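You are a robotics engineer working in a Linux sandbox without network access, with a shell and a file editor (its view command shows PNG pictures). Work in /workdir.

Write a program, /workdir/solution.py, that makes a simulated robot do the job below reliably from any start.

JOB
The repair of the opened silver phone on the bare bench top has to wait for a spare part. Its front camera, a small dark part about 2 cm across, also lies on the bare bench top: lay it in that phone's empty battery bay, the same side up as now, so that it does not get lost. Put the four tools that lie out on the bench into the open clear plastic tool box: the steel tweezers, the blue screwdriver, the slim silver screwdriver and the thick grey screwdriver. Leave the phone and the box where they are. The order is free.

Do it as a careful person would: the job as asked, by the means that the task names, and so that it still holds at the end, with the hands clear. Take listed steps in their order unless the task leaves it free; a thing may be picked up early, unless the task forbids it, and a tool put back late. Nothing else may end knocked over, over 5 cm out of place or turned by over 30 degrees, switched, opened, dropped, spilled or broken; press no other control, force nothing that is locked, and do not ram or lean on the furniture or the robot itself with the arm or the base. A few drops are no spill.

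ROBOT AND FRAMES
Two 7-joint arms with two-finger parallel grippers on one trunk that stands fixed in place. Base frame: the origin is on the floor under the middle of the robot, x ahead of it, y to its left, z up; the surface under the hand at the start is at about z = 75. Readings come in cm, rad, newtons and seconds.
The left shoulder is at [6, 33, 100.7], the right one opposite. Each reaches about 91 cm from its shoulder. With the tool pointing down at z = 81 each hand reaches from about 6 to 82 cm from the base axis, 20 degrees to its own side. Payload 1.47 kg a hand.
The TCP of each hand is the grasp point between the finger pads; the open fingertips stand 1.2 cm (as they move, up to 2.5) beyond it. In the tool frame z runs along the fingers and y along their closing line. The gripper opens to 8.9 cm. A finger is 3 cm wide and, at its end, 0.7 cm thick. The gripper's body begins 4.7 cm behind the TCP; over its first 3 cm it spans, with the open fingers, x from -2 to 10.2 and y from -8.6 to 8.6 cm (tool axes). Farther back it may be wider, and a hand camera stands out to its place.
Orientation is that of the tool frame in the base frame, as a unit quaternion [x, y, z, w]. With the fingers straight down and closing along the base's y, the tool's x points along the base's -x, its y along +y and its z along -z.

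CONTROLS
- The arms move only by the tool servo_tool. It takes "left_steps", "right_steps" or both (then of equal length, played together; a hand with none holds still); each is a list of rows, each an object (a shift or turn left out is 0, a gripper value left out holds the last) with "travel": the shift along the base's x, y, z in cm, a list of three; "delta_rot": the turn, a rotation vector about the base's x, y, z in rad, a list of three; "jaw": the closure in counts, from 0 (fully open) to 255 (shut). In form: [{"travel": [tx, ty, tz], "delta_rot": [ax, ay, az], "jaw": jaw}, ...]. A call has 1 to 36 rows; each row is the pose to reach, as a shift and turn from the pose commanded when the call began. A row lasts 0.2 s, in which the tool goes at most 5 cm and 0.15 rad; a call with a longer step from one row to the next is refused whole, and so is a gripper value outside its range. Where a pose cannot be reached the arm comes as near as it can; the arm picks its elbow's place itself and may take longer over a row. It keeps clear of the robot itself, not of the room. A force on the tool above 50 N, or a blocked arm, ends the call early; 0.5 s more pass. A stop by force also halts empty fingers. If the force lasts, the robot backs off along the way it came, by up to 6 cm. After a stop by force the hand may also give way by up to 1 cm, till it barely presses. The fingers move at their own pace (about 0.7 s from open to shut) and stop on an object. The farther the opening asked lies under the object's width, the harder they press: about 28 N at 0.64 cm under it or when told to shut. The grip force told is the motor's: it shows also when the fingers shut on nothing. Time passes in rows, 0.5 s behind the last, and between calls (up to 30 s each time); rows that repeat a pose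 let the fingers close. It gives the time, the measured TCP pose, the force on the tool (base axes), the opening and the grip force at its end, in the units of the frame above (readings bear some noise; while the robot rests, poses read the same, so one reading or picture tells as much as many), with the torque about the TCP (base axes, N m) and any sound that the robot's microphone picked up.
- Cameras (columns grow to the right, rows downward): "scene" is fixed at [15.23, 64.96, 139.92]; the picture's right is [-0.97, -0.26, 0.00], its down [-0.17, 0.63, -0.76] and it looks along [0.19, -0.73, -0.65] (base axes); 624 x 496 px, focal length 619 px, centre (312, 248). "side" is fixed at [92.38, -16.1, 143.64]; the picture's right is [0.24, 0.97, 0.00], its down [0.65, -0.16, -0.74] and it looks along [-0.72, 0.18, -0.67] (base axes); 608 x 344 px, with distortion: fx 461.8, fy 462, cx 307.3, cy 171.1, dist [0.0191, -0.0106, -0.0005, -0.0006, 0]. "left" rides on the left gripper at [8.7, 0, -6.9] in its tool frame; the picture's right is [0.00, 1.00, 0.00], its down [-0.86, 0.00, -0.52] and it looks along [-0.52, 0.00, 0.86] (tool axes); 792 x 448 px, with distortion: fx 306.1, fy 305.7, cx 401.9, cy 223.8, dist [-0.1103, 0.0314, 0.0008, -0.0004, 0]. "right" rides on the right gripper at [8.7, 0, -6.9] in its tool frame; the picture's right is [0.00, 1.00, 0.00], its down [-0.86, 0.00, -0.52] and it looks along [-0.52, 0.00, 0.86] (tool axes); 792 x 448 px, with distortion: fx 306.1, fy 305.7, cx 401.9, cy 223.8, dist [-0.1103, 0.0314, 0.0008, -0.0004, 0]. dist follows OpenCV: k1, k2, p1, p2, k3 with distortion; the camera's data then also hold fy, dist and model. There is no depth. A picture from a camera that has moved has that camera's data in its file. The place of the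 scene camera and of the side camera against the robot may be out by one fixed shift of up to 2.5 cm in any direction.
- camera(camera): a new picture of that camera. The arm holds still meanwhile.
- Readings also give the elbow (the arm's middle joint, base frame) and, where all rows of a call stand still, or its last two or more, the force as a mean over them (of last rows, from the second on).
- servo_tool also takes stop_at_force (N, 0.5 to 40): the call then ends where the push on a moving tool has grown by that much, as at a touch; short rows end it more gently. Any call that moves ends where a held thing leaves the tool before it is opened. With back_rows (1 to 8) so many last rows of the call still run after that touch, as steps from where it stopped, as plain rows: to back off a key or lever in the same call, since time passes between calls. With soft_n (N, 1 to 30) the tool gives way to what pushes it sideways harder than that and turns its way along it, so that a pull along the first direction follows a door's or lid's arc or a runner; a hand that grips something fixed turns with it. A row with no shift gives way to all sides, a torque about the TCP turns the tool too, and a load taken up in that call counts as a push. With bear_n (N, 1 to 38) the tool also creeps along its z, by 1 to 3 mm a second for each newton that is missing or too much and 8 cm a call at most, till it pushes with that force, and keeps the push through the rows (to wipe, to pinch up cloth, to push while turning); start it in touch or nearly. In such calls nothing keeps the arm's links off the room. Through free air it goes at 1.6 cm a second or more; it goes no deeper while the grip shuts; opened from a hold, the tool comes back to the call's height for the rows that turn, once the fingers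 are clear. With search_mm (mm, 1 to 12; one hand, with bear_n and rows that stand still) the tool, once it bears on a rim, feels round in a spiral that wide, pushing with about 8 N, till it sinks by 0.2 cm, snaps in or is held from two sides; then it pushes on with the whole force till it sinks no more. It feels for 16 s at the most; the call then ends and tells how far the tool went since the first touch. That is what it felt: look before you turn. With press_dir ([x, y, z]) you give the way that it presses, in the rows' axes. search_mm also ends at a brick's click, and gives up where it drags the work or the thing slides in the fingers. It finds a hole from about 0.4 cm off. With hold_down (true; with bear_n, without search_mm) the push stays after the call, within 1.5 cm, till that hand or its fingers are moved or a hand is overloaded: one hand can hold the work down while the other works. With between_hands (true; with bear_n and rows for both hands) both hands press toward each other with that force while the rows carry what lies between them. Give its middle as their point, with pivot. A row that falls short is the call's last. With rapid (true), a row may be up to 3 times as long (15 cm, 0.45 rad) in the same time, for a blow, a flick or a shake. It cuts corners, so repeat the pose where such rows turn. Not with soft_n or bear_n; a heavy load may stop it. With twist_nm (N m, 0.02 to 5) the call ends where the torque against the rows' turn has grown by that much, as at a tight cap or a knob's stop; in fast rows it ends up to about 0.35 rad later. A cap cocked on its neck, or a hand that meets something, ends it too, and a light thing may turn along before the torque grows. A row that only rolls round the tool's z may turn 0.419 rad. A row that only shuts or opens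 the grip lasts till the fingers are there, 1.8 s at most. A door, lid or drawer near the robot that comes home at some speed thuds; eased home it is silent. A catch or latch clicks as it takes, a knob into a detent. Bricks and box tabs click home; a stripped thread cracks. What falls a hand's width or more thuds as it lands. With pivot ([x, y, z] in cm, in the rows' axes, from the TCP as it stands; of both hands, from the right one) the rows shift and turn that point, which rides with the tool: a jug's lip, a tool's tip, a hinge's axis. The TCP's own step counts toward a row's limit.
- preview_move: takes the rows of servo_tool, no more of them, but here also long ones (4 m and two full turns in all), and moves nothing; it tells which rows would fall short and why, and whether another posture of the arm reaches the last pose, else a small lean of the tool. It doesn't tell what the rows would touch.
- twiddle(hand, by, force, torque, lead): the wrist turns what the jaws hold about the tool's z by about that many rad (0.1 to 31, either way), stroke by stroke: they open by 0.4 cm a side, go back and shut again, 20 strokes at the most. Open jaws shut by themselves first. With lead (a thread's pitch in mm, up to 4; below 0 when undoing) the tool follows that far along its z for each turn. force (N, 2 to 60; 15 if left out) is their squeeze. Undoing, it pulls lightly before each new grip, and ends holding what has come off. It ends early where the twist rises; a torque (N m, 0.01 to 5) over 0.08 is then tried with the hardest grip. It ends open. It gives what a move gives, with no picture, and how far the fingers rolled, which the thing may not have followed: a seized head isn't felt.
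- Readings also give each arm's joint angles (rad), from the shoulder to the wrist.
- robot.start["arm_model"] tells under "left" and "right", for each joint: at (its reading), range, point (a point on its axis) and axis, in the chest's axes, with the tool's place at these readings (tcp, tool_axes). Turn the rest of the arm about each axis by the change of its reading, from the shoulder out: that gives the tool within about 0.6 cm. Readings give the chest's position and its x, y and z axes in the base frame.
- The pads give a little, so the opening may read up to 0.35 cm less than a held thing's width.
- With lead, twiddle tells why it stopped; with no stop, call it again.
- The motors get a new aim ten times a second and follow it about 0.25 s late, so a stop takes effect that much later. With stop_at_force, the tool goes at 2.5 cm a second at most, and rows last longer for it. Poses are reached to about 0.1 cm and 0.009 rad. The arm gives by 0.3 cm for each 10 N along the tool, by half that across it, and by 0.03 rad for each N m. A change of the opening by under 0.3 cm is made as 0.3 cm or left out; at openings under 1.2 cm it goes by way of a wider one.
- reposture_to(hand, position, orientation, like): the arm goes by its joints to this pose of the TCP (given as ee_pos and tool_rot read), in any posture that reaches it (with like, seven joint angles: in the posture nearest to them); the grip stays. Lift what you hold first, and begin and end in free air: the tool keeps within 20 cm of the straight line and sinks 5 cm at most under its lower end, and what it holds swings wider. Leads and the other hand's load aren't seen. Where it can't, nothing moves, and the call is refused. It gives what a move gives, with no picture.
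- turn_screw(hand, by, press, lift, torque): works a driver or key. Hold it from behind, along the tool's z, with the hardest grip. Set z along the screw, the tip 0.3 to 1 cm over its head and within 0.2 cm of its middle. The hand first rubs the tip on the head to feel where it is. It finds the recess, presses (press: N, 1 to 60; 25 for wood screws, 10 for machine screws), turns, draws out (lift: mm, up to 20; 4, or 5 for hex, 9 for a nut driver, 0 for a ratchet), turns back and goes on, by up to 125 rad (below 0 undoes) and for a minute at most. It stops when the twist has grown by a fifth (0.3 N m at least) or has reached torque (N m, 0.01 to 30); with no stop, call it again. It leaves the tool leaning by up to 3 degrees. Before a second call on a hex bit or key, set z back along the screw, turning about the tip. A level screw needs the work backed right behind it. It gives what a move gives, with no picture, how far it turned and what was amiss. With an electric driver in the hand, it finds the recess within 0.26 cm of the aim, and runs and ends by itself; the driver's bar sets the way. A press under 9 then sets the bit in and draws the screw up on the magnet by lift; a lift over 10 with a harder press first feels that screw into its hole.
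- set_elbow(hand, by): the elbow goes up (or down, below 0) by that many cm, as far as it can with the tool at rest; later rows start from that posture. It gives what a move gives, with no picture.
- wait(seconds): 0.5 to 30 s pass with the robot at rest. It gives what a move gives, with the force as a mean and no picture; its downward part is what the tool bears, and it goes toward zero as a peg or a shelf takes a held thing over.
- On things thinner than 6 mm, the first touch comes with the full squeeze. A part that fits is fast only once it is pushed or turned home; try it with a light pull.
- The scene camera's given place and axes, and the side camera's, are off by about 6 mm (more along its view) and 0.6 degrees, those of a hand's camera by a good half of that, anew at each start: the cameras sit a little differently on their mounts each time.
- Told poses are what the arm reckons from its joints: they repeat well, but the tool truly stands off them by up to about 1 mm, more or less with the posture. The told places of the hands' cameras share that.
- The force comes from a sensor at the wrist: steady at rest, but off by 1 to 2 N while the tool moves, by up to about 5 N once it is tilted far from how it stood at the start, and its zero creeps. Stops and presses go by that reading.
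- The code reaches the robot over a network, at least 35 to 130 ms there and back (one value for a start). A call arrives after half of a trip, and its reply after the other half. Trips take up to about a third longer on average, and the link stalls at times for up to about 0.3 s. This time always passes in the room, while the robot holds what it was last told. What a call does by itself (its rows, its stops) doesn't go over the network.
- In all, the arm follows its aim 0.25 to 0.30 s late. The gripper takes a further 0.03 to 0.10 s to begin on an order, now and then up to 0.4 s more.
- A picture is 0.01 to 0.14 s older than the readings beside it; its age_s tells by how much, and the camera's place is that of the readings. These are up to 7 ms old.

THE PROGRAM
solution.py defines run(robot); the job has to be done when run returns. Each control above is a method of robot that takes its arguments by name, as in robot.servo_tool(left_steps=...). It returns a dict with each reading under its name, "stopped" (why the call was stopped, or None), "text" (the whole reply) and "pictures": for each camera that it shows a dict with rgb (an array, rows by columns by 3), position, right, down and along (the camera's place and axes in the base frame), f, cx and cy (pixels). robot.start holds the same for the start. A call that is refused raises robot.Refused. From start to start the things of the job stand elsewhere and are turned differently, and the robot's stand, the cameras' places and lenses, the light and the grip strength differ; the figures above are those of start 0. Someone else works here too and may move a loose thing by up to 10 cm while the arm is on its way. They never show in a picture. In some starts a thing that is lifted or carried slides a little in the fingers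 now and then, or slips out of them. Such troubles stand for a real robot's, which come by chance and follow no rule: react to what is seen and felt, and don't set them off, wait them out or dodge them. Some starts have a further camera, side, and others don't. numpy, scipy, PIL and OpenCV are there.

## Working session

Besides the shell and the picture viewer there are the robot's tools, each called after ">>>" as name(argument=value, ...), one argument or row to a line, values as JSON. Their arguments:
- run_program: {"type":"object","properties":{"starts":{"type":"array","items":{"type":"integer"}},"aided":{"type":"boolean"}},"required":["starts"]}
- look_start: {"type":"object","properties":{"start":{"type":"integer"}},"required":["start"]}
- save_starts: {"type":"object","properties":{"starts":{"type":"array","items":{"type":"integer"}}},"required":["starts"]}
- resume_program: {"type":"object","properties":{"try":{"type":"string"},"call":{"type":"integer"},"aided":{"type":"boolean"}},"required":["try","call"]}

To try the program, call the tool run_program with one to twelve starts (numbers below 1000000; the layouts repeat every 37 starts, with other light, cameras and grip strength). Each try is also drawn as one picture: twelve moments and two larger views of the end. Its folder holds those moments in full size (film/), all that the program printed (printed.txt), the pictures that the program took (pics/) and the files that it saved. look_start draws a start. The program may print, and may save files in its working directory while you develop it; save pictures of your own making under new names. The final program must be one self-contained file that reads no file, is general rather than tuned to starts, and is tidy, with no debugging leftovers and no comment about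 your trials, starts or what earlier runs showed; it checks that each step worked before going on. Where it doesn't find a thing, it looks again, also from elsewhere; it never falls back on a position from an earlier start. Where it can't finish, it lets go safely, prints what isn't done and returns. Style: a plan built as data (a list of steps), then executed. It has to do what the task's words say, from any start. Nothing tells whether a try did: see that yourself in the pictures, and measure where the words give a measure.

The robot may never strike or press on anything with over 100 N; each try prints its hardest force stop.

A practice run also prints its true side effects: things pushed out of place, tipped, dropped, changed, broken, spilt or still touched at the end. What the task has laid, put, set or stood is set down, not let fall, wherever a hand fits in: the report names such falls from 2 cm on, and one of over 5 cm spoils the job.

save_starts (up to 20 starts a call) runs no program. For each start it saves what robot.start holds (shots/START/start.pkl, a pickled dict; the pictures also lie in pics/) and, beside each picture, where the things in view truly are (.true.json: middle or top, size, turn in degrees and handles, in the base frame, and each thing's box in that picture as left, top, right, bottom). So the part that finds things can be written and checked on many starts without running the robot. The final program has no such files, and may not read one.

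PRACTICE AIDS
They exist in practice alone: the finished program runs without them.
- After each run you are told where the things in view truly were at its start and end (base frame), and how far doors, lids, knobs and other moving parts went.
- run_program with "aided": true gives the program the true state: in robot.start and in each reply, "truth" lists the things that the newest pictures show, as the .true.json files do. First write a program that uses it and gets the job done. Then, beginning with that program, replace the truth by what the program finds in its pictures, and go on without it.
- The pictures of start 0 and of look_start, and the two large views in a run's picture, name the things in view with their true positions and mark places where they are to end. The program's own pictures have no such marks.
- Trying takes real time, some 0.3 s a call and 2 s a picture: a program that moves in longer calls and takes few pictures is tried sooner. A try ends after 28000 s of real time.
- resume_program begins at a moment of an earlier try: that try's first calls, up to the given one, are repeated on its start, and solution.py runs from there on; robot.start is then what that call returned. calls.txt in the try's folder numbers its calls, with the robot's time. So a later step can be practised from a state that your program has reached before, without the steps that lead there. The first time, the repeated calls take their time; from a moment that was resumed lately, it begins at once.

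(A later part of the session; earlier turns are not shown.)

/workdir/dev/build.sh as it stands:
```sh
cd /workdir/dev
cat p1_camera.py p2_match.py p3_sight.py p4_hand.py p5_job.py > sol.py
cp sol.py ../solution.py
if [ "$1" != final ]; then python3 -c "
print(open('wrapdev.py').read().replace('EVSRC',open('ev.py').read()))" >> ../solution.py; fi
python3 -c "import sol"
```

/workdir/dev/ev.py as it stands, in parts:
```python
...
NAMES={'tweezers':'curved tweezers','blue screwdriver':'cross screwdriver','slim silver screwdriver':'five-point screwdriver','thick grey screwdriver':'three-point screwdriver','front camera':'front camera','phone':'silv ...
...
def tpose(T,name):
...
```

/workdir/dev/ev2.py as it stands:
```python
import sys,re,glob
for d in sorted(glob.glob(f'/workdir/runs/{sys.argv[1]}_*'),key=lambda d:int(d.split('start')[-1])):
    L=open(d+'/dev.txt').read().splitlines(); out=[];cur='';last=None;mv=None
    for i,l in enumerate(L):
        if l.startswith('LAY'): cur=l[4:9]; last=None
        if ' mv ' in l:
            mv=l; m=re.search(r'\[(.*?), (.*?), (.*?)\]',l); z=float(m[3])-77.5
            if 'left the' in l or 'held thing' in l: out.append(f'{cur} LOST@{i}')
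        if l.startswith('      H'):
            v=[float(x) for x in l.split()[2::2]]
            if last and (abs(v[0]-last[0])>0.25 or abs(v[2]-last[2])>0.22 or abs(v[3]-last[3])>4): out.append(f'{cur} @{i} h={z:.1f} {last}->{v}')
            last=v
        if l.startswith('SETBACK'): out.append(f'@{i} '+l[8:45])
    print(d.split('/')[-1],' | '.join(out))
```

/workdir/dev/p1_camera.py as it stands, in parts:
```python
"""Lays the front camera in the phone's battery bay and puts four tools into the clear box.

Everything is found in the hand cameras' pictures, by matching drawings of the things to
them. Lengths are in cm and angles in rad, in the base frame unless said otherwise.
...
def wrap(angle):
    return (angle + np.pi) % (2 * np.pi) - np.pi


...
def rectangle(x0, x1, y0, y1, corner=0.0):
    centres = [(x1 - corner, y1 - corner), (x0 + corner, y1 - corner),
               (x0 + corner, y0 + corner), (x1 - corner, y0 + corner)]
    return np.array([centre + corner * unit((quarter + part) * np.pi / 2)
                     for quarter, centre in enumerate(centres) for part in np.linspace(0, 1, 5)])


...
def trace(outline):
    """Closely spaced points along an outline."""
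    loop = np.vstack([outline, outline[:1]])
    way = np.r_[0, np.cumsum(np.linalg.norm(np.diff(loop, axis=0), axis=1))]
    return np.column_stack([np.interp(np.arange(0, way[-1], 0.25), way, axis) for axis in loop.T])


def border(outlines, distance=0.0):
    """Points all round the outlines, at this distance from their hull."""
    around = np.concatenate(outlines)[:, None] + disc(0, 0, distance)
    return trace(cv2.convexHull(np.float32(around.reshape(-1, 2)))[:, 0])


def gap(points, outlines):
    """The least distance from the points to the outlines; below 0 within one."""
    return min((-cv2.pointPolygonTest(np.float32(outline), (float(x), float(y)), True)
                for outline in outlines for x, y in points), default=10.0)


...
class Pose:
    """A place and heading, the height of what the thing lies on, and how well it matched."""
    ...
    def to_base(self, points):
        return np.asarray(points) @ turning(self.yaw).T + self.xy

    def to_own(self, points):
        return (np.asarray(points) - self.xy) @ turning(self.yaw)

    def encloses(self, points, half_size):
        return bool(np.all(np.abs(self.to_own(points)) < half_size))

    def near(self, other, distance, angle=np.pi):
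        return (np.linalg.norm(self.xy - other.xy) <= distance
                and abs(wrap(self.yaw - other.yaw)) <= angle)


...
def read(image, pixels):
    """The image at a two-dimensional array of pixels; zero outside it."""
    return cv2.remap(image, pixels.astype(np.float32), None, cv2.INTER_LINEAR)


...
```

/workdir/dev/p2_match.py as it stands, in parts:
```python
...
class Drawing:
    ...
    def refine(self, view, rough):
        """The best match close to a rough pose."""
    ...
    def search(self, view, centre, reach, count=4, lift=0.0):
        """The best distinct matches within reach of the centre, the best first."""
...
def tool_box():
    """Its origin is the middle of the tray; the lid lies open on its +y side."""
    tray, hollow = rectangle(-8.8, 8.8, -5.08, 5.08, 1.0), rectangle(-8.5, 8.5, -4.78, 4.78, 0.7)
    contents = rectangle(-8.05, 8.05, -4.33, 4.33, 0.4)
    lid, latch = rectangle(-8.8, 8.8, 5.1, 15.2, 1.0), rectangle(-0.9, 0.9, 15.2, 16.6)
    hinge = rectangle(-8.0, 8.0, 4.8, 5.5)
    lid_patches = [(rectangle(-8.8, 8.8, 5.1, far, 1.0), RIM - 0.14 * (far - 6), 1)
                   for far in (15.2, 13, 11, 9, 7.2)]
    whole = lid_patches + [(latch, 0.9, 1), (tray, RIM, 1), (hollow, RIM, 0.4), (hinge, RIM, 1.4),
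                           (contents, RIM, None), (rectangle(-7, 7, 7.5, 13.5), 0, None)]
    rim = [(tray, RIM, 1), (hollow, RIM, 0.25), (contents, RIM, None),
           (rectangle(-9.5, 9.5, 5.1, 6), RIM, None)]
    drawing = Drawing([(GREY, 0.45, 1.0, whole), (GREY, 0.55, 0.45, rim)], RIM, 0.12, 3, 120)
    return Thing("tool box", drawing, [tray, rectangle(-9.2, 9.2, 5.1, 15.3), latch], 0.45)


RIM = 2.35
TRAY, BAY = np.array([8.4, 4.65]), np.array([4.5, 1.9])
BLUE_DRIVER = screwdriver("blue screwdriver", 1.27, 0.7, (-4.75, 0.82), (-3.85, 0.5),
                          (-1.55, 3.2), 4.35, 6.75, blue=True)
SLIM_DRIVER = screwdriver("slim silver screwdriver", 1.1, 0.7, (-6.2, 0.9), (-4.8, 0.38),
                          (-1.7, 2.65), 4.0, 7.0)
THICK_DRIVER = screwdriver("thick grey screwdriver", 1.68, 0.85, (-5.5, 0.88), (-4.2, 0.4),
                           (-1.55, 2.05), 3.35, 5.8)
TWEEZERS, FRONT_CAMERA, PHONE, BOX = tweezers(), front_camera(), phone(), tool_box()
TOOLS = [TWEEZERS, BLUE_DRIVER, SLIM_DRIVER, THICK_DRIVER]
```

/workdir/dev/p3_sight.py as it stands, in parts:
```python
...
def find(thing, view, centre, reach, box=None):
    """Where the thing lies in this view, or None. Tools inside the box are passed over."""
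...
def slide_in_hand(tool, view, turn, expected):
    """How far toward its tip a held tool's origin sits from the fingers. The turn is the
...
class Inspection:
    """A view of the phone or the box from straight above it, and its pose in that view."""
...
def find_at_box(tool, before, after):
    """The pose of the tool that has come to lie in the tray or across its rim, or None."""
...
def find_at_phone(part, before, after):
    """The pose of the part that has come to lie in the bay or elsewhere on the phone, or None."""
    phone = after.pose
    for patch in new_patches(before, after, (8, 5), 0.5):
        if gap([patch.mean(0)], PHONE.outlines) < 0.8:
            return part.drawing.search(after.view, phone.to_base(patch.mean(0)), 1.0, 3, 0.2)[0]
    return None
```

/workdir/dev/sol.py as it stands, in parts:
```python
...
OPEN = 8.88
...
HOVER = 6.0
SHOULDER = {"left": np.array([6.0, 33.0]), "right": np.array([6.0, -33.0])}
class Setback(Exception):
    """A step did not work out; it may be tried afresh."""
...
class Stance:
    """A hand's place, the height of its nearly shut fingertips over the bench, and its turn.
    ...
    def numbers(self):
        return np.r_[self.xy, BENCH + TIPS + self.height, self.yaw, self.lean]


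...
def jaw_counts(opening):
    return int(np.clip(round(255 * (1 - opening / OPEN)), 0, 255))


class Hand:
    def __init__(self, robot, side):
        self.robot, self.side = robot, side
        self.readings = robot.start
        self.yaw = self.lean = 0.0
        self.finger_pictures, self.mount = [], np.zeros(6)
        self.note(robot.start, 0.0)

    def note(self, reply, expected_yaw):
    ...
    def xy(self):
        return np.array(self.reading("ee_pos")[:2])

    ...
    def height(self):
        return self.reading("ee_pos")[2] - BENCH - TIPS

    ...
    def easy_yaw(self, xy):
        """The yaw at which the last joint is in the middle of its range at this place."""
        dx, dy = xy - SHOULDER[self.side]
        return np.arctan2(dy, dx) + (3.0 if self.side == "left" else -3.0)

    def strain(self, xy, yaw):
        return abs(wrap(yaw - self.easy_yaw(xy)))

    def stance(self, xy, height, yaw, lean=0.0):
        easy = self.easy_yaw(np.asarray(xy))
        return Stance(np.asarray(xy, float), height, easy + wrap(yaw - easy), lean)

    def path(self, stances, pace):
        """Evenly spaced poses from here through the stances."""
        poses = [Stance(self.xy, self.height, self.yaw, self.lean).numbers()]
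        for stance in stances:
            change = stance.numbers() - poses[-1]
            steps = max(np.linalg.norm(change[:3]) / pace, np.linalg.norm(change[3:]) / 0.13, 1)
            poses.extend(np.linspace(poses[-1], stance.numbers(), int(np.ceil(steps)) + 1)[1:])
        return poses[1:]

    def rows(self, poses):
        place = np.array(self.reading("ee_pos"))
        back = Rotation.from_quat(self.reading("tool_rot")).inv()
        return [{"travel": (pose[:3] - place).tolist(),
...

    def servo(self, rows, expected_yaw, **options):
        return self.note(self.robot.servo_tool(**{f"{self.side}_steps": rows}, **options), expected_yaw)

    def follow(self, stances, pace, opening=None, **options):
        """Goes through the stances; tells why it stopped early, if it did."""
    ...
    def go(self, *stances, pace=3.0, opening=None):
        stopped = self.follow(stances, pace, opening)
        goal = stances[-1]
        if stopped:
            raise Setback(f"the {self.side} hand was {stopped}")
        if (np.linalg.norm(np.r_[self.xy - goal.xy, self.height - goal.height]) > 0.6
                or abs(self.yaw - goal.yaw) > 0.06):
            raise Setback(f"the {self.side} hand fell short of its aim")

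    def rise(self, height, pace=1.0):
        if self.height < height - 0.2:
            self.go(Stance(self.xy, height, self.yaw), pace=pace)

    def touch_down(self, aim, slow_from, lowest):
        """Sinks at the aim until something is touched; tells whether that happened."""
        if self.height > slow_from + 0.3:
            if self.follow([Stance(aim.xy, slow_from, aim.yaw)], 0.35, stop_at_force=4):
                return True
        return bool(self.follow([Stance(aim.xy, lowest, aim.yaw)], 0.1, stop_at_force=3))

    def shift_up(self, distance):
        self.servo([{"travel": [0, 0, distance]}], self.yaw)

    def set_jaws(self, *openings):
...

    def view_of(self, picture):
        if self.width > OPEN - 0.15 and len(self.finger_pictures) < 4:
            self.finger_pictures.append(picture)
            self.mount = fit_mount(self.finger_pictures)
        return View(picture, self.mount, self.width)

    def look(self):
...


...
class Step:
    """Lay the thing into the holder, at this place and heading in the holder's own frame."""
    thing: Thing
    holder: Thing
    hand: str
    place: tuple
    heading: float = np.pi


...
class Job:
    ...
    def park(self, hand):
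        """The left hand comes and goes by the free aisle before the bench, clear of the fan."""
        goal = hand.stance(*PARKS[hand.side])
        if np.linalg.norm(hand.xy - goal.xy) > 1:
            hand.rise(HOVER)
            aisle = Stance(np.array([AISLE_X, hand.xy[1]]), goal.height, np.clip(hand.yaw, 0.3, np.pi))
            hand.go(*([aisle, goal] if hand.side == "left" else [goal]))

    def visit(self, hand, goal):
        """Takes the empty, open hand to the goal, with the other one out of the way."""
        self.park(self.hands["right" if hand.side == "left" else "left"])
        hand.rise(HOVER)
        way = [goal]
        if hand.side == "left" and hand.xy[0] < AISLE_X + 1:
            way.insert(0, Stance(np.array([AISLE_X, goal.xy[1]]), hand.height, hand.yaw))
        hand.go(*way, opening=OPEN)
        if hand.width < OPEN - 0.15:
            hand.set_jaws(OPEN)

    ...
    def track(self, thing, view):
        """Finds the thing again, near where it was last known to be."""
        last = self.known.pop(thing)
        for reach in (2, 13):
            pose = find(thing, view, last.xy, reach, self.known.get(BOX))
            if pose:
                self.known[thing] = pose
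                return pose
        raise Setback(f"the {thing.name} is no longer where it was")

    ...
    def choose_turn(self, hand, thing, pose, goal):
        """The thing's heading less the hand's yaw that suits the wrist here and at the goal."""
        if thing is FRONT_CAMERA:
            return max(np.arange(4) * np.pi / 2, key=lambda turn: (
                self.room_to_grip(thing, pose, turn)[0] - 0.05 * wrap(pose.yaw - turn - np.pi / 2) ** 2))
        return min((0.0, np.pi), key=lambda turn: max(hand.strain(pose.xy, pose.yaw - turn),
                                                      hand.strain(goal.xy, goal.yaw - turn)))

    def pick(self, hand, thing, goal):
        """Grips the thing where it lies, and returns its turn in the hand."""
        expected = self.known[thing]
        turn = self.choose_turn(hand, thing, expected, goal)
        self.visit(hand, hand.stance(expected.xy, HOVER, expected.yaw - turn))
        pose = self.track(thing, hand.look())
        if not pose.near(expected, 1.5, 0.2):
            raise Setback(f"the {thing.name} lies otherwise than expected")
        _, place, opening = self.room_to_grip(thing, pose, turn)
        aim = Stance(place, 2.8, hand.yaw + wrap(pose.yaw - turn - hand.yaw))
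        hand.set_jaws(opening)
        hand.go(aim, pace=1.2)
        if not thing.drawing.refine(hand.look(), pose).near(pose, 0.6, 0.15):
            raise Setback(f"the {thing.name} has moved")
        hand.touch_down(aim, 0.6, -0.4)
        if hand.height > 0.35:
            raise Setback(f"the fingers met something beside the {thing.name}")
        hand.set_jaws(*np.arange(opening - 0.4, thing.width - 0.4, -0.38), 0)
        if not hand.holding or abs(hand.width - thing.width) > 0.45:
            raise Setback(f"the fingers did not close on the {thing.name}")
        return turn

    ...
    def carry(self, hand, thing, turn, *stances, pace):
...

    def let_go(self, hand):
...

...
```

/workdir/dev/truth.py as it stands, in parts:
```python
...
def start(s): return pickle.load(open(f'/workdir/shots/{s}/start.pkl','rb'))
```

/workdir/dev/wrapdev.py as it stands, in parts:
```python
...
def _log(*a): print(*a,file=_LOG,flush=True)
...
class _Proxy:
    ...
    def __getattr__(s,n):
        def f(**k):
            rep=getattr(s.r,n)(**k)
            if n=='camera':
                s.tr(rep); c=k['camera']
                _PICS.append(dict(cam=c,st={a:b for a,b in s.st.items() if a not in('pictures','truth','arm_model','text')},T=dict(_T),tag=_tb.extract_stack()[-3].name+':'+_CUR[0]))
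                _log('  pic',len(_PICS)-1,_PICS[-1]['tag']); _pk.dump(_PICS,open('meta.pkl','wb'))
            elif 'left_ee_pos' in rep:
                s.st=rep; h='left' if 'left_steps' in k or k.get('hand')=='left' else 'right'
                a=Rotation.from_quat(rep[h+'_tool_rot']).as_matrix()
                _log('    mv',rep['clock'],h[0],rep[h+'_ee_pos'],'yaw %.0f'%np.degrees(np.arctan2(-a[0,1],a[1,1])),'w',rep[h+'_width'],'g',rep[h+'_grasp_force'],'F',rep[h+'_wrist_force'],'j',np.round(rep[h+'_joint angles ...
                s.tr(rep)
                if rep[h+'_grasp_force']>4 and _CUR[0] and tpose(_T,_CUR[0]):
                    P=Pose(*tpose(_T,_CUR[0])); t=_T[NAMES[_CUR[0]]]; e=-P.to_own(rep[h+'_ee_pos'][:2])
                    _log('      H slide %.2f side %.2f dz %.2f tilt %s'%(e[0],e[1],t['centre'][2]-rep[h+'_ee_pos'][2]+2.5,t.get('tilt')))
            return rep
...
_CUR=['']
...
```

```bash
cd /workdir/dev; python3 - <<'E'
s=open('p1_camera.py').read()
s=s.replace('''    return min((-cv2.pointPolygonTest(np.float32(outline), (float(x), float(y)), True)
                for outline in outlines for x, y in points), default=10.0)''','''    points = np.asarray(points).tolist()
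    return min((-cv2.pointPolygonTest(outline, point, True)
                for outline in map(np.float32, outlines) for point in points), default=10.0)''')
open('p1_camera.py','w').write(s)
s=open('p4_hand.py').read()
s=s.replace('''    def view_of(self, picture):''','''    def let_go(self):
        """Takes its weight off what it touches, so as not to drag that, then opens and rises."""
        self.shift_up(0.12)
        self.set_jaws(self.width + 0.65)
        self.follow([self.here(HOVER)], 1.0)

    def view_of(self, picture):''')
s=s.replace('''    def path(self, stances, pace):''','''    def here(self, height):
        return Stance(self.xy, height, self.yaw, self.lean)

    def path(self, stances, pace):''')
s=s.replace("poses = [Stance(self.xy, self.height, self.yaw, self.lean).numbers()]","poses = [self.here(self.height).numbers()]")
a=s.index("    def rise("); b=s.index("    def touch_down(")
s=s[:a]+s[b:]
s=s.replace('''            if self.follow([Stance(aim.xy, slow_from, aim.yaw)], 0.35, stop_at_force=4):
                return True
        return bool(self.follow([Stance(aim.xy, lowest, aim.yaw)], 0.1, stop_at_force=3))''','''            if self.follow([replace(aim, height=slow_from)], 0.35, stop_at_force=4):
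                return
        self.follow([replace(aim, height=lowest)], 0.1, stop_at_force=3)''')
s=s.replace("Sinks at the aim until something is touched; tells whether that happened.","Sinks at the aim until something is touched, or down to the lowest height.")
s=s.replace('''        self.finger_pictures, self.mount = [], np.zeros(6)
''','''        self.finger_pictures, self.mount = [], np.zeros(6)
        self.picked_at = None
''')
open('p4_hand.py','w').write(s)
E
cat > p5_job.py <<'E'


# ---------------------------------------------------------------- the job

@dataclass
class Step:
    """Lay the thing into the holder, at this place and heading in the holder's own frame."""
    thing: Thing
    holder: Thing
    hand: str
    place: tuple
    heading: float = np.pi


# The tools go side by side, their heavy ends on the rubber block and away from the cotton wad.
PLAN = [
    Step(FRONT_CAMERA, PHONE, "left", (-1.6, 0.0)),
    Step(TWEEZERS, BOX, "right", (0.8, 1.45)),
    Step(BLUE_DRIVER, BOX, "right", (2.5, 2.7)),
    Step(SLIM_DRIVER, BOX, "right", (1.1, -2.6)),
    Step(THICK_DRIVER, BOX, "right", (1.8, -0.2)),
]

ATTEMPTS = 10
ARM_REACH = 66.0
WRIST_TURN = 2.7
AISLE_X = 25.0
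PARKS = {"left": ((24, 46), 19, np.pi / 2), "right": ((42, -36), 21, -np.pi / 2, 0.45)}
LOOKOUTS = [PARKS["right"], ((42, 2), 22, -np.pi / 2, 0.5),
            ((36, -14), 14, -np.pi / 2, 0.3), ((52, -14), 14, -np.pi / 2, 0.3),
            ((52, 6), 13, -np.pi / 2, 0.5), ((35, 6), 13, -np.pi / 2, 0.5),
            ((40, -38), 14, -np.pi, 0.0)]
CARRY = {PHONE: 1.5, BOX: 4.1}
BALANCED = 1.6


@dataclass
class Grip:
    """The hand's pose, its place along the thing, the thing's width there, the opening on the
    way down and the room that this leaves round the fingers."""
    pose: Pose
    along: float
    width: float
    opening: float
    room: float
    merit: float


class Job:
    def __init__(self, robot):
        self.robot = robot
        self.hands = {side: Hand(robot, side) for side in SHOULDER}
        self.known = {}
        self.perched = set()
        self.ground = []
        self.misses = []
        self.overlooks = {}
        self.inspections = {}

    # -- getting about

    def park(self, hand):
        """The left hand comes and goes by the free aisle before the bench, clear of the fan."""
        goal = hand.stance(*PARKS[hand.side])
        if np.linalg.norm(hand.xy - goal.xy) > 1:
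            aisle = Stance(np.array([AISLE_X, hand.xy[1]]), goal.height, np.clip(hand.yaw, 0.3, np.pi))
            hand.go(*([aisle, goal] if hand.side == "left" else [goal]))

    def visit(self, hand, goal):
        """Takes the empty, open hand to the goal, with the other one out of the way."""
        self.park(self.hands["right" if hand.side == "left" else "left"])
        way = [goal]
        if hand.side == "left" and hand.xy[0] < AISLE_X + 1:
            way.insert(0, Stance(np.array([AISLE_X, goal.xy[1]]), hand.height, hand.yaw))
        hand.go(*way, opening=OPEN)
        if hand.width < OPEN - 0.15:
            hand.set_jaws(OPEN)

    # -- finding things

    def take_stock(self, view, things):
        centre = np.array([46.0, np.clip(view.place[1], -30, 12)])
        for thing in things:
            pose = find(thing, view, centre, 25, self.known.get(BOX))
            if pose and (thing not in self.known or pose.score > self.known[thing].score):
                self.known[thing] = pose
                self.ground.append(pose.xy)

    def survey(self, things, lookouts):
        hand = self.hands["right"]
        for lookout in lookouts:
            self.visit(hand, hand.stance(*lookout))
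            self.take_stock(hand.look(), things)

    def where(self, thing):
        """The thing's pose; if that is not known, it is sought from one lookout after another."""
        for lookouts in (LOOKOUTS[:2], LOOKOUTS[2:4], LOOKOUTS[4:]):
            if thing not in self.known:
                self.survey([thing], lookouts)
        if thing not in self.known:
            raise Setback(f"the {thing.name} could not be found")
        return self.known[thing]

    def track(self, thing, view):
        """Finds the thing again, near where it was last known to be."""
        last = self.known.pop(thing)
        for reach in (2, 13):
            pose = find(thing, view, last.xy, reach, self.known.get(BOX))
            if pose:
                self.known[thing] = pose
                return pose
        raise Setback(f"the {thing.name} could not be found again")

    def inspect(self, step):
        """Looks down on the holder, from the same stance for as long as it stays in place."""
        hand, holder = self.hands[step.hand], step.holder
        pose = self.where(holder)
        if holder not in self.overlooks or not pose.near(self.overlooks[holder], 2.0):
            self.overlooks[holder] = pose
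        middle = self.overlooks[holder].xy
        self.visit(hand, hand.stance(middle - (0, 5.8), 15.5, -np.pi / 2, 0.35) if holder is BOX
                   else hand.stance(middle - (1, 0), HOVER, np.pi / 2))
        view = hand.look()
        return Inspection(view, self.track(holder, view))

    def obstacles(self, but):
        return [pose.to_base(outline) for thing, pose in self.known.items()
                if thing is not but for outline in thing.outlines]

    def free_spot(self, thing, pose, spots):
        """Of these spots, the one on the bench that gives the thing most room for the least way."""
        ground = cv2.convexHull(np.float32(self.ground))
        spots = [spot for spot in spots if gap([spot.xy], [ground]) < 0.5]
        if not spots:
            raise Setback(f"there is no free spot for the {thing.name}")
        obstacles, outline = self.obstacles(thing), border(thing.outlines)[::3]
        return max(spots, key=lambda spot: min(gap(spot.to_base(outline), obstacles), 3.5)
                   - 0.03 * np.linalg.norm(spot.xy - pose.xy) - 0.1 * abs(spot.yaw - pose.yaw))

    # -- picking up

    def plan_grip(self, thing, pose, turn):
        """Where the fingers best come down beside the thing."""
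        obstacles = [outline for outline in self.obstacles(thing)
                     if 0 < gap([pose.xy], [outline]) < 9 and thing not in self.perched]
        edge = np.concatenate([trace(outline) for outline in thing.outlines])
        widths = {0.0: thing.width} if thing is FRONT_CAMERA else {
            along: 2 * np.abs(edge[np.abs(edge[:, 0] - along) < 1.6, 1]).max()
            for along in np.arange(-5, 5.1, 0.5)}
        grips = []
        for (along, width), left, right in product(widths.items(), *[(0.9, 0.5, 0.25)] * 2):
            middle = Pose(pose.to_base((along, 0)), pose.yaw - turn)
            hand = replace(middle, xy=middle.to_base((0, (left - right) / 2)))
            opening = width + left + right
            finger = trace(rectangle(-1.5, 1.5, opening / 2, opening / 2 + 0.85))
            room = gap(hand.to_base(np.vstack([finger, -finger])), obstacles)
            merit = (min(room, 0.25) + 0.3 * min(room, 0.7) + 0.08 * (left + right - abs(along))
                     - 0.3 * sum(middle.near(miss, 1.2, 0.5) for miss in self.misses))
            grips.append(Grip(hand, along, width, opening, room, merit))
        return max(grips, key=lambda grip: grip.merit)

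    def choose_turn(self, hand, thing, pose, goal):
        """The thing's heading less the hand's yaw that suits the wrist here and at the goal."""
        if thing is FRONT_CAMERA:
            return max(np.arange(4) * np.pi / 2, key=lambda turn: (
                self.plan_grip(thing, pose, turn).merit - 0.05 * wrap(pose.yaw - turn - np.pi / 2) ** 2))
        return min((0.0, np.pi), key=lambda turn: hand.strain(turn, pose, goal))

    def pick(self, hand, thing, goal):
        """Grips the thing where it lies; returns its turn and its slide in the hand."""
        pose = expected = self.known[thing]
        turn = self.choose_turn(hand, thing, pose, goal)
        self.visit(hand, hand.stance(pose.xy, HOVER, pose.yaw - turn))
        in_the_open = thing not in self.perched
        if in_the_open:
            pose = self.track(thing, hand.look())
            if not pose.near(expected, 1.5, 0.2):
                raise Setback(f"the {thing.name} lay otherwise than expected")
        grip = self.plan_grip(thing, pose, turn)
        aim = Stance(grip.pose.xy, pose.lift + 2.8, hand.yaw + wrap(grip.pose.yaw - hand.yaw))
        hand.set_jaws(grip.opening)
        hand.go(aim, pace=1.2)
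        if in_the_open and not thing.drawing.refine(hand.look(), pose).near(pose, 0.7, 0.15):
            raise Setback(f"the {thing.name} had moved")

        hand.touch_down(aim, pose.lift + 0.6, max(pose.lift - 1.4, -0.4))
        blocked = hand.height > pose.lift + (0.35 if in_the_open else 0.8)
        if blocked or pose.lift:
            hand.shift_up(0.1)
        self.misses.append(grip.pose)
        self.perched.discard(thing)
        del self.known[thing]
        if blocked and (thing is FRONT_CAMERA or grip.room > 0.7):
            raise Setback(f"the fingers met something beside the {thing.name}")
        hand.set_jaws(*np.arange(grip.opening - 0.4, max(grip.width - 0.4, 0.5), -0.38), 0)
        hand.picked_at = replace(aim, height=hand.height)
        if blocked or abs(grip.along) > BALANCED:
            self.draw_clear(hand, thing, pose)
            raise Setback(f"the {thing.name} first had to be drawn into the open")
        if not hand.holding or abs(hand.width - grip.width) > 0.45:
            hand.let_go()
            raise Setback(f"the fingers did not close on the {thing.name}")
        self.misses.clear()
        return turn, -grip.along

    def draw_clear(self, hand, thing, pose):
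        """Slides a thing that is gripped too poorly to be carried away from what hems it in."""
        spot = self.free_spot(thing, pose, [replace(pose, xy=pose.xy + shift)
                                            for shift in product(range(-4, 5), repeat=2)])
        lifted = hand.here(hand.height + 0.2)
        hand.follow([lifted, replace(lifted, xy=lifted.xy + spot.xy - pose.xy)], 0.4, stop_at_force=5)
        hand.let_go()

    # -- laying down

    def goal_of(self, step):
        holder = self.where(step.holder)
        return Pose(holder.to_base(step.place), holder.yaw + step.heading)

    def bring_within_reach(self, step):
        """If the step's hand cannot take the tool to its goal in one go, the nearer hand first
        lays it on a spot from where it can."""
        def handy(pose, margin):
            return (np.linalg.norm(pose.xy - SHOULDER[step.hand]) < ARM_REACH - 3 * margin
                    and min(self.hands[step.hand].strain(turn, pose, goal)
                            for turn in (0, np.pi)) < WRIST_TURN - 0.3 * margin)

        tool, goal = step.thing, self.goal_of(step)
        pose = self.where(tool)
        if handy(pose, 0):
            return
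        spots = [Pose(pose.xy - shift, pose.yaw + twist) for twist in (0, -0.8, 0.8, 1.57)
                 for shift in product(range(-4, 21, 2), range(0, 27, 2))]
        spot = self.free_spot(tool, pose, [spot for spot in spots if handy(spot, 1)])
        hand = self.hands[min(SHOULDER, key=lambda side: np.linalg.norm(pose.xy - SHOULDER[side]))]
        turn, slide = self.pick(hand, tool, spot)
        aim = hand.stance(spot.to_base((-slide, 0)), 2.6, spot.yaw - turn)
        hand.carry(hand.here(aim.height), aim)
        hand.touch_down(aim, 0.7, -0.4)
        hand.let_go()
        self.known[tool] = spot

    def lay(self, step):
        thing, holder, hand = step.thing, step.holder, self.hands[step.hand]
        self.where(thing)
        if holder not in self.inspections:
            self.inspections[holder] = self.inspect(step)
        if thing in TOOLS:
            self.bring_within_reach(step)
        goal = self.goal_of(step)
        turn, slide = self.pick(hand, thing, goal)

        lifted = hand.here(CARRY[holder] + hand.height / 2)
        hand.carry(lifted, pace=0.8)
        if thing in TOOLS:
            slide = slide_in_hand(thing, hand.look(), turn, slide)
            aim = hand.stance(goal.to_base((-slide, 0)), lifted.height, goal.yaw - turn)
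        else:
            aim = hand.stance(goal.xy, lifted.height, np.pi / 2 + wrap(2 * goal.yaw) / 2)
        way = np.linspace(lifted.xy, aim.xy, 6)
        hand.carry(replace(lifted, xy=way[1]), replace(aim, xy=way[3]), aim)

        view = hand.look()
        seen = holder.drawing.search(view, self.known[holder].xy, 11, 3)[0]
        if seen.score < 0.3 or not seen.near(self.known[holder], 1.3, 0.12):
            del self.inspections[holder], self.known[holder]
            raise Setback(f"the {holder.name} had moved")
        if thing in TOOLS:
            slide = min(slide, slide_in_hand(thing, view, turn, slide))
            self.lower_tool(hand, goal, slide)
        else:
            hand.touch_down(aim, 1.0, -0.3)
        hand.let_go()

    def lower_tool(self, hand, goal, slide):
        """A touch at about the rim's height may be the tool's heavy end on the rim: the tool
        is then lowered once more, farther in."""
        for inward in (0.0, 1.0):
            aim = replace(hand.here(3.2), xy=goal.to_base((inward - slide, 0)))
            hand.carry(hand.here(max(hand.height, aim.height)), aim, pace=0.5)
            hand.touch_down(aim, 3.0, 0.6)
            if hand.height < RIM - 0.35:
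                return

    def confirm(self, step):
        """Whether the thing now lies in its holder. One that is perched on it is noted."""
        before, after = self.inspections[step.holder], self.inspect(step)
        if not after.pose.near(before.pose, 1.5):
            del self.inspections[step.holder]
            self.survey([step.thing], LOOKOUTS[:4])
            return step.thing not in self.known
        if step.holder is BOX:
            pose = find_at_box(step.thing, before, after)
            done = pose is not None and pose.lift < RIM
        else:
            pose = find_at_phone(step.thing, before, after)
            done = (pose is not None and pose.score > step.thing.least_score
                    and after.pose.encloses(pose.to_base(step.thing.outlines[0]), BAY + 0.15))
        if done:
            self.inspections[step.holder] = after
        elif pose:
            self.known[step.thing] = pose
            self.perched.add(step.thing)
        return done

    # -- seeing it through

    def recover(self):
        """Puts whatever is held back where it came from, and lifts both hands clear."""
        for hand in self.hands.values():
            if hand.holding:
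                back = hand.picked_at
                hand.follow([replace(back, height=hand.height)], 1.2)
                hand.touch_down(back, back.height + 0.8, back.height - 0.3)
                hand.let_go()
            elif hand.height < HOVER - 0.2:
                hand.follow([hand.here(HOVER)], 1.0)

    def guarded(self, action, *arguments):
        """The action's result, or None after a setback."""
        try:
            return action(*arguments)
        except (Setback, self.robot.Refused) as setback:
            print(f"Setback: {setback}")
            self.recover()
            return None

    def attempt(self, step):
        for _ in range(ATTEMPTS):
            self.guarded(self.lay, step)
            out_of_sight = step.thing not in self.known and step.holder in self.inspections
            if out_of_sight and self.guarded(self.confirm, step):
                return True
        return False

    def do(self, plan):
        things = [step.thing for step in plan]
        pictures = self.robot.start["pictures"]
        self.hands["right"].view_of(pictures["right"])
        self.take_stock(self.hands["left"].view_of(pictures["left"]), [PHONE, FRONT_CAMERA])
        self.guarded(self.survey, [BOX, PHONE] + things, LOOKOUTS[:2])
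        undone = [step for step in plan if not self.attempt(step)]

        self.guarded(self.survey, things, LOOKOUTS[1::-1])
        undone = [step for step in plan if step in undone or step.thing in self.known]
        for step in undone:
            if not self.attempt(step):
                print(f"Not done: {step.thing.name} into the {step.holder.name}.")
        for hand in self.hands.values():
            self.guarded(self.park, hand)


def run(robot):
    Job(robot).do(PLAN)
E
python3 - <<'E'
s=open('p4_hand.py').read()
s=s.replace('''    def strain(self, xy, yaw):
        return abs(wrap(yaw - self.easy_yaw(xy)))
''','''    def strain(self, turn, *poses):
        """How far the wrist is wound at most, with a thing held at this turn in these poses."""
        return max(abs(wrap(pose.yaw - turn - self.easy_yaw(pose.xy))) for pose in poses)
''')
s=s.replace('''    def touch_down(self''','''    def carry(self, *stances, pace=1.2):
        self.go(*stances, pace=pace)
        if not self.holding:
            raise Setback(f"the {self.side} hand lost its hold")

    def touch_down(self''')
s=s.replace('raise Setback(f"the {self.side} hand was {stopped}")','raise Setback(f"{self.side} hand: {stopped}")')
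open('p4_hand.py','w').write(s)

s=open('wrapdev.py').read()
s=s.replace("""s={p.score:.2f}\"""","""l={p.lift:.1f} s={p.score:.2f}\"""")
s=s.replace("('seat_in_hand','confirm','find_in_box','find_in_bay','find_holder','find_on_box','find_on_phone')","('slide_in_hand','find_at_box','find_at_phone')")
s=s.replace("""            rep=getattr(s.r,n)(**k)
""","""            rep=_inject(s,k) if n=='servo_tool' and _INJECT else None
            rep=rep or getattr(s.r,n)(**k)
""")
s=s.replace("_CUR=['']","""_CUR=['']
_INJECT=INJECTMODE; _DONE=set()
def _inject(s,k):
    h='left' if 'left_steps' in k else 'right'; rows=k[h+'_steps']; nm=_CUR[0]
    if s.st[h+'_grasp_force']<4 or nm in _DONE or 'travel' not in rows[0] or 'stop_at_force' in k: return None
    rng=np.random.default_rng(int(s.start['pictures']['left']['rgb'].sum())+len(nm)+_INJECT)
    H=Pose(*tpose(_T,'phone' if nm=='front camera' else 'tool box'))
    half=BAY+rng.uniform(-0.7,3) if nm=='front camera' else TRAY+rng.uniform(-2,6)
    if _INJECT>=100: half=half+rng.uniform(2,7)*(1 if nm=='front camera' else 2.5)
    for i,r in enumerate(rows):
        if np.linalg.norm(r['travel'][:2])>0.5 and H.encloses(np.array(s.st[h+'_ee_pos'][:2])+r['travel'][:2],half):
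            _DONE.add(nm); part=[dict(x) for x in rows[:i+1]]; part[max(i-1,0)]['jaw']=jaw_counts(s.st[h+'_width']+0.8); _log('INJECT')
            s.r.servo_tool(**{h+'_steps':part+[part[-1]]*2}); rep=dict(s.r.servo_tool(**{h+'_steps':[{'jaw':255}]})); rep['stopped']='injected slip'; return rep
_confirm=Job.confirm
def _c(s,step):
    r=_confirm(s,step); t=_T.get(NAMES[step.thing.name]); H=Pose(*tpose(_T,step.holder.name)); P=tpose(_T,step.thing.name)
    _log('CONFIRM',r,'true in holder',np.round(H.to_own(P[0]),1),round(np.degrees(wrap(P[1]-H.yaw))),'z',t['centre'][2],'tilt',t.get('tilt')); return r
Job.confirm=_c
_pg=Job.plan_grip
def _g(s,thing,*a):
    g=_pg(s,thing,*a)
    if g.room<0.7 or g.along: _log('  grip along %.1f w %.2f op %.2f room %.2f'%(g.along,g.width,g.opening,g.room))
    return g
Job.plan_grip=_g""")
s=s.replace("""    finally: _log('CPU',_time.process_time()-t)""","""    finally:
        _log('CPU',_time.process_time()-t)
        if _T:
            for st in PLAN:
                t=_T.get(NAMES[st.thing.name]); H=Pose(*tpose(_T,st.holder.name)); P=tpose(_T,st.thing.name)
                _log('END',st.thing.name[:5],*np.round(H.to_own(P[0]),1),round(np.degrees(wrap(P[1]-H.yaw))),'z',t['centre'][2],'t',t.get('tilt'))""")
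s=s.replace("""    r=_confirm(s,step); t=""","""    r=_confirm(s,step)
    if not _T: _log('CONFIRM',r); return r
    t=""")
open('wrapdev.py','w').write(s)
open('build.sh','w').write('''cd /workdir/dev
cat p1_camera.py p2_match.py p3_sight.py p4_hand.py p5_job.py > sol.py
cp sol.py ../solution.py
if [ "$1" != final ]; then python3 -c "
print(open('wrapdev.py').read().replace('EVSRC',open('ev.py').read()).replace('INJECTMODE','${1:-0}'))" >> ../solution.py; fi
python3 -c "import sol"; python3 -m pyflakes sol.py 2>/dev/null; true
''')
s=open('ev2.py').read()
s=s.replace("""        if l.startswith('SETBACK')""","""        if l.startswith('CONFIRM False'): out.append(f'@{i} C-'+l[29:])
        if l.startswith('END'): out.append(l[4:])
        if l.startswith('SETBACK')""")
open('ev2.py','w').write(s)
E
bash build.sh; grep -n "rise" sol.py
```

```text
674:        """Takes its weight off what it touches, so as not to drag that, then opens and rises."""
```

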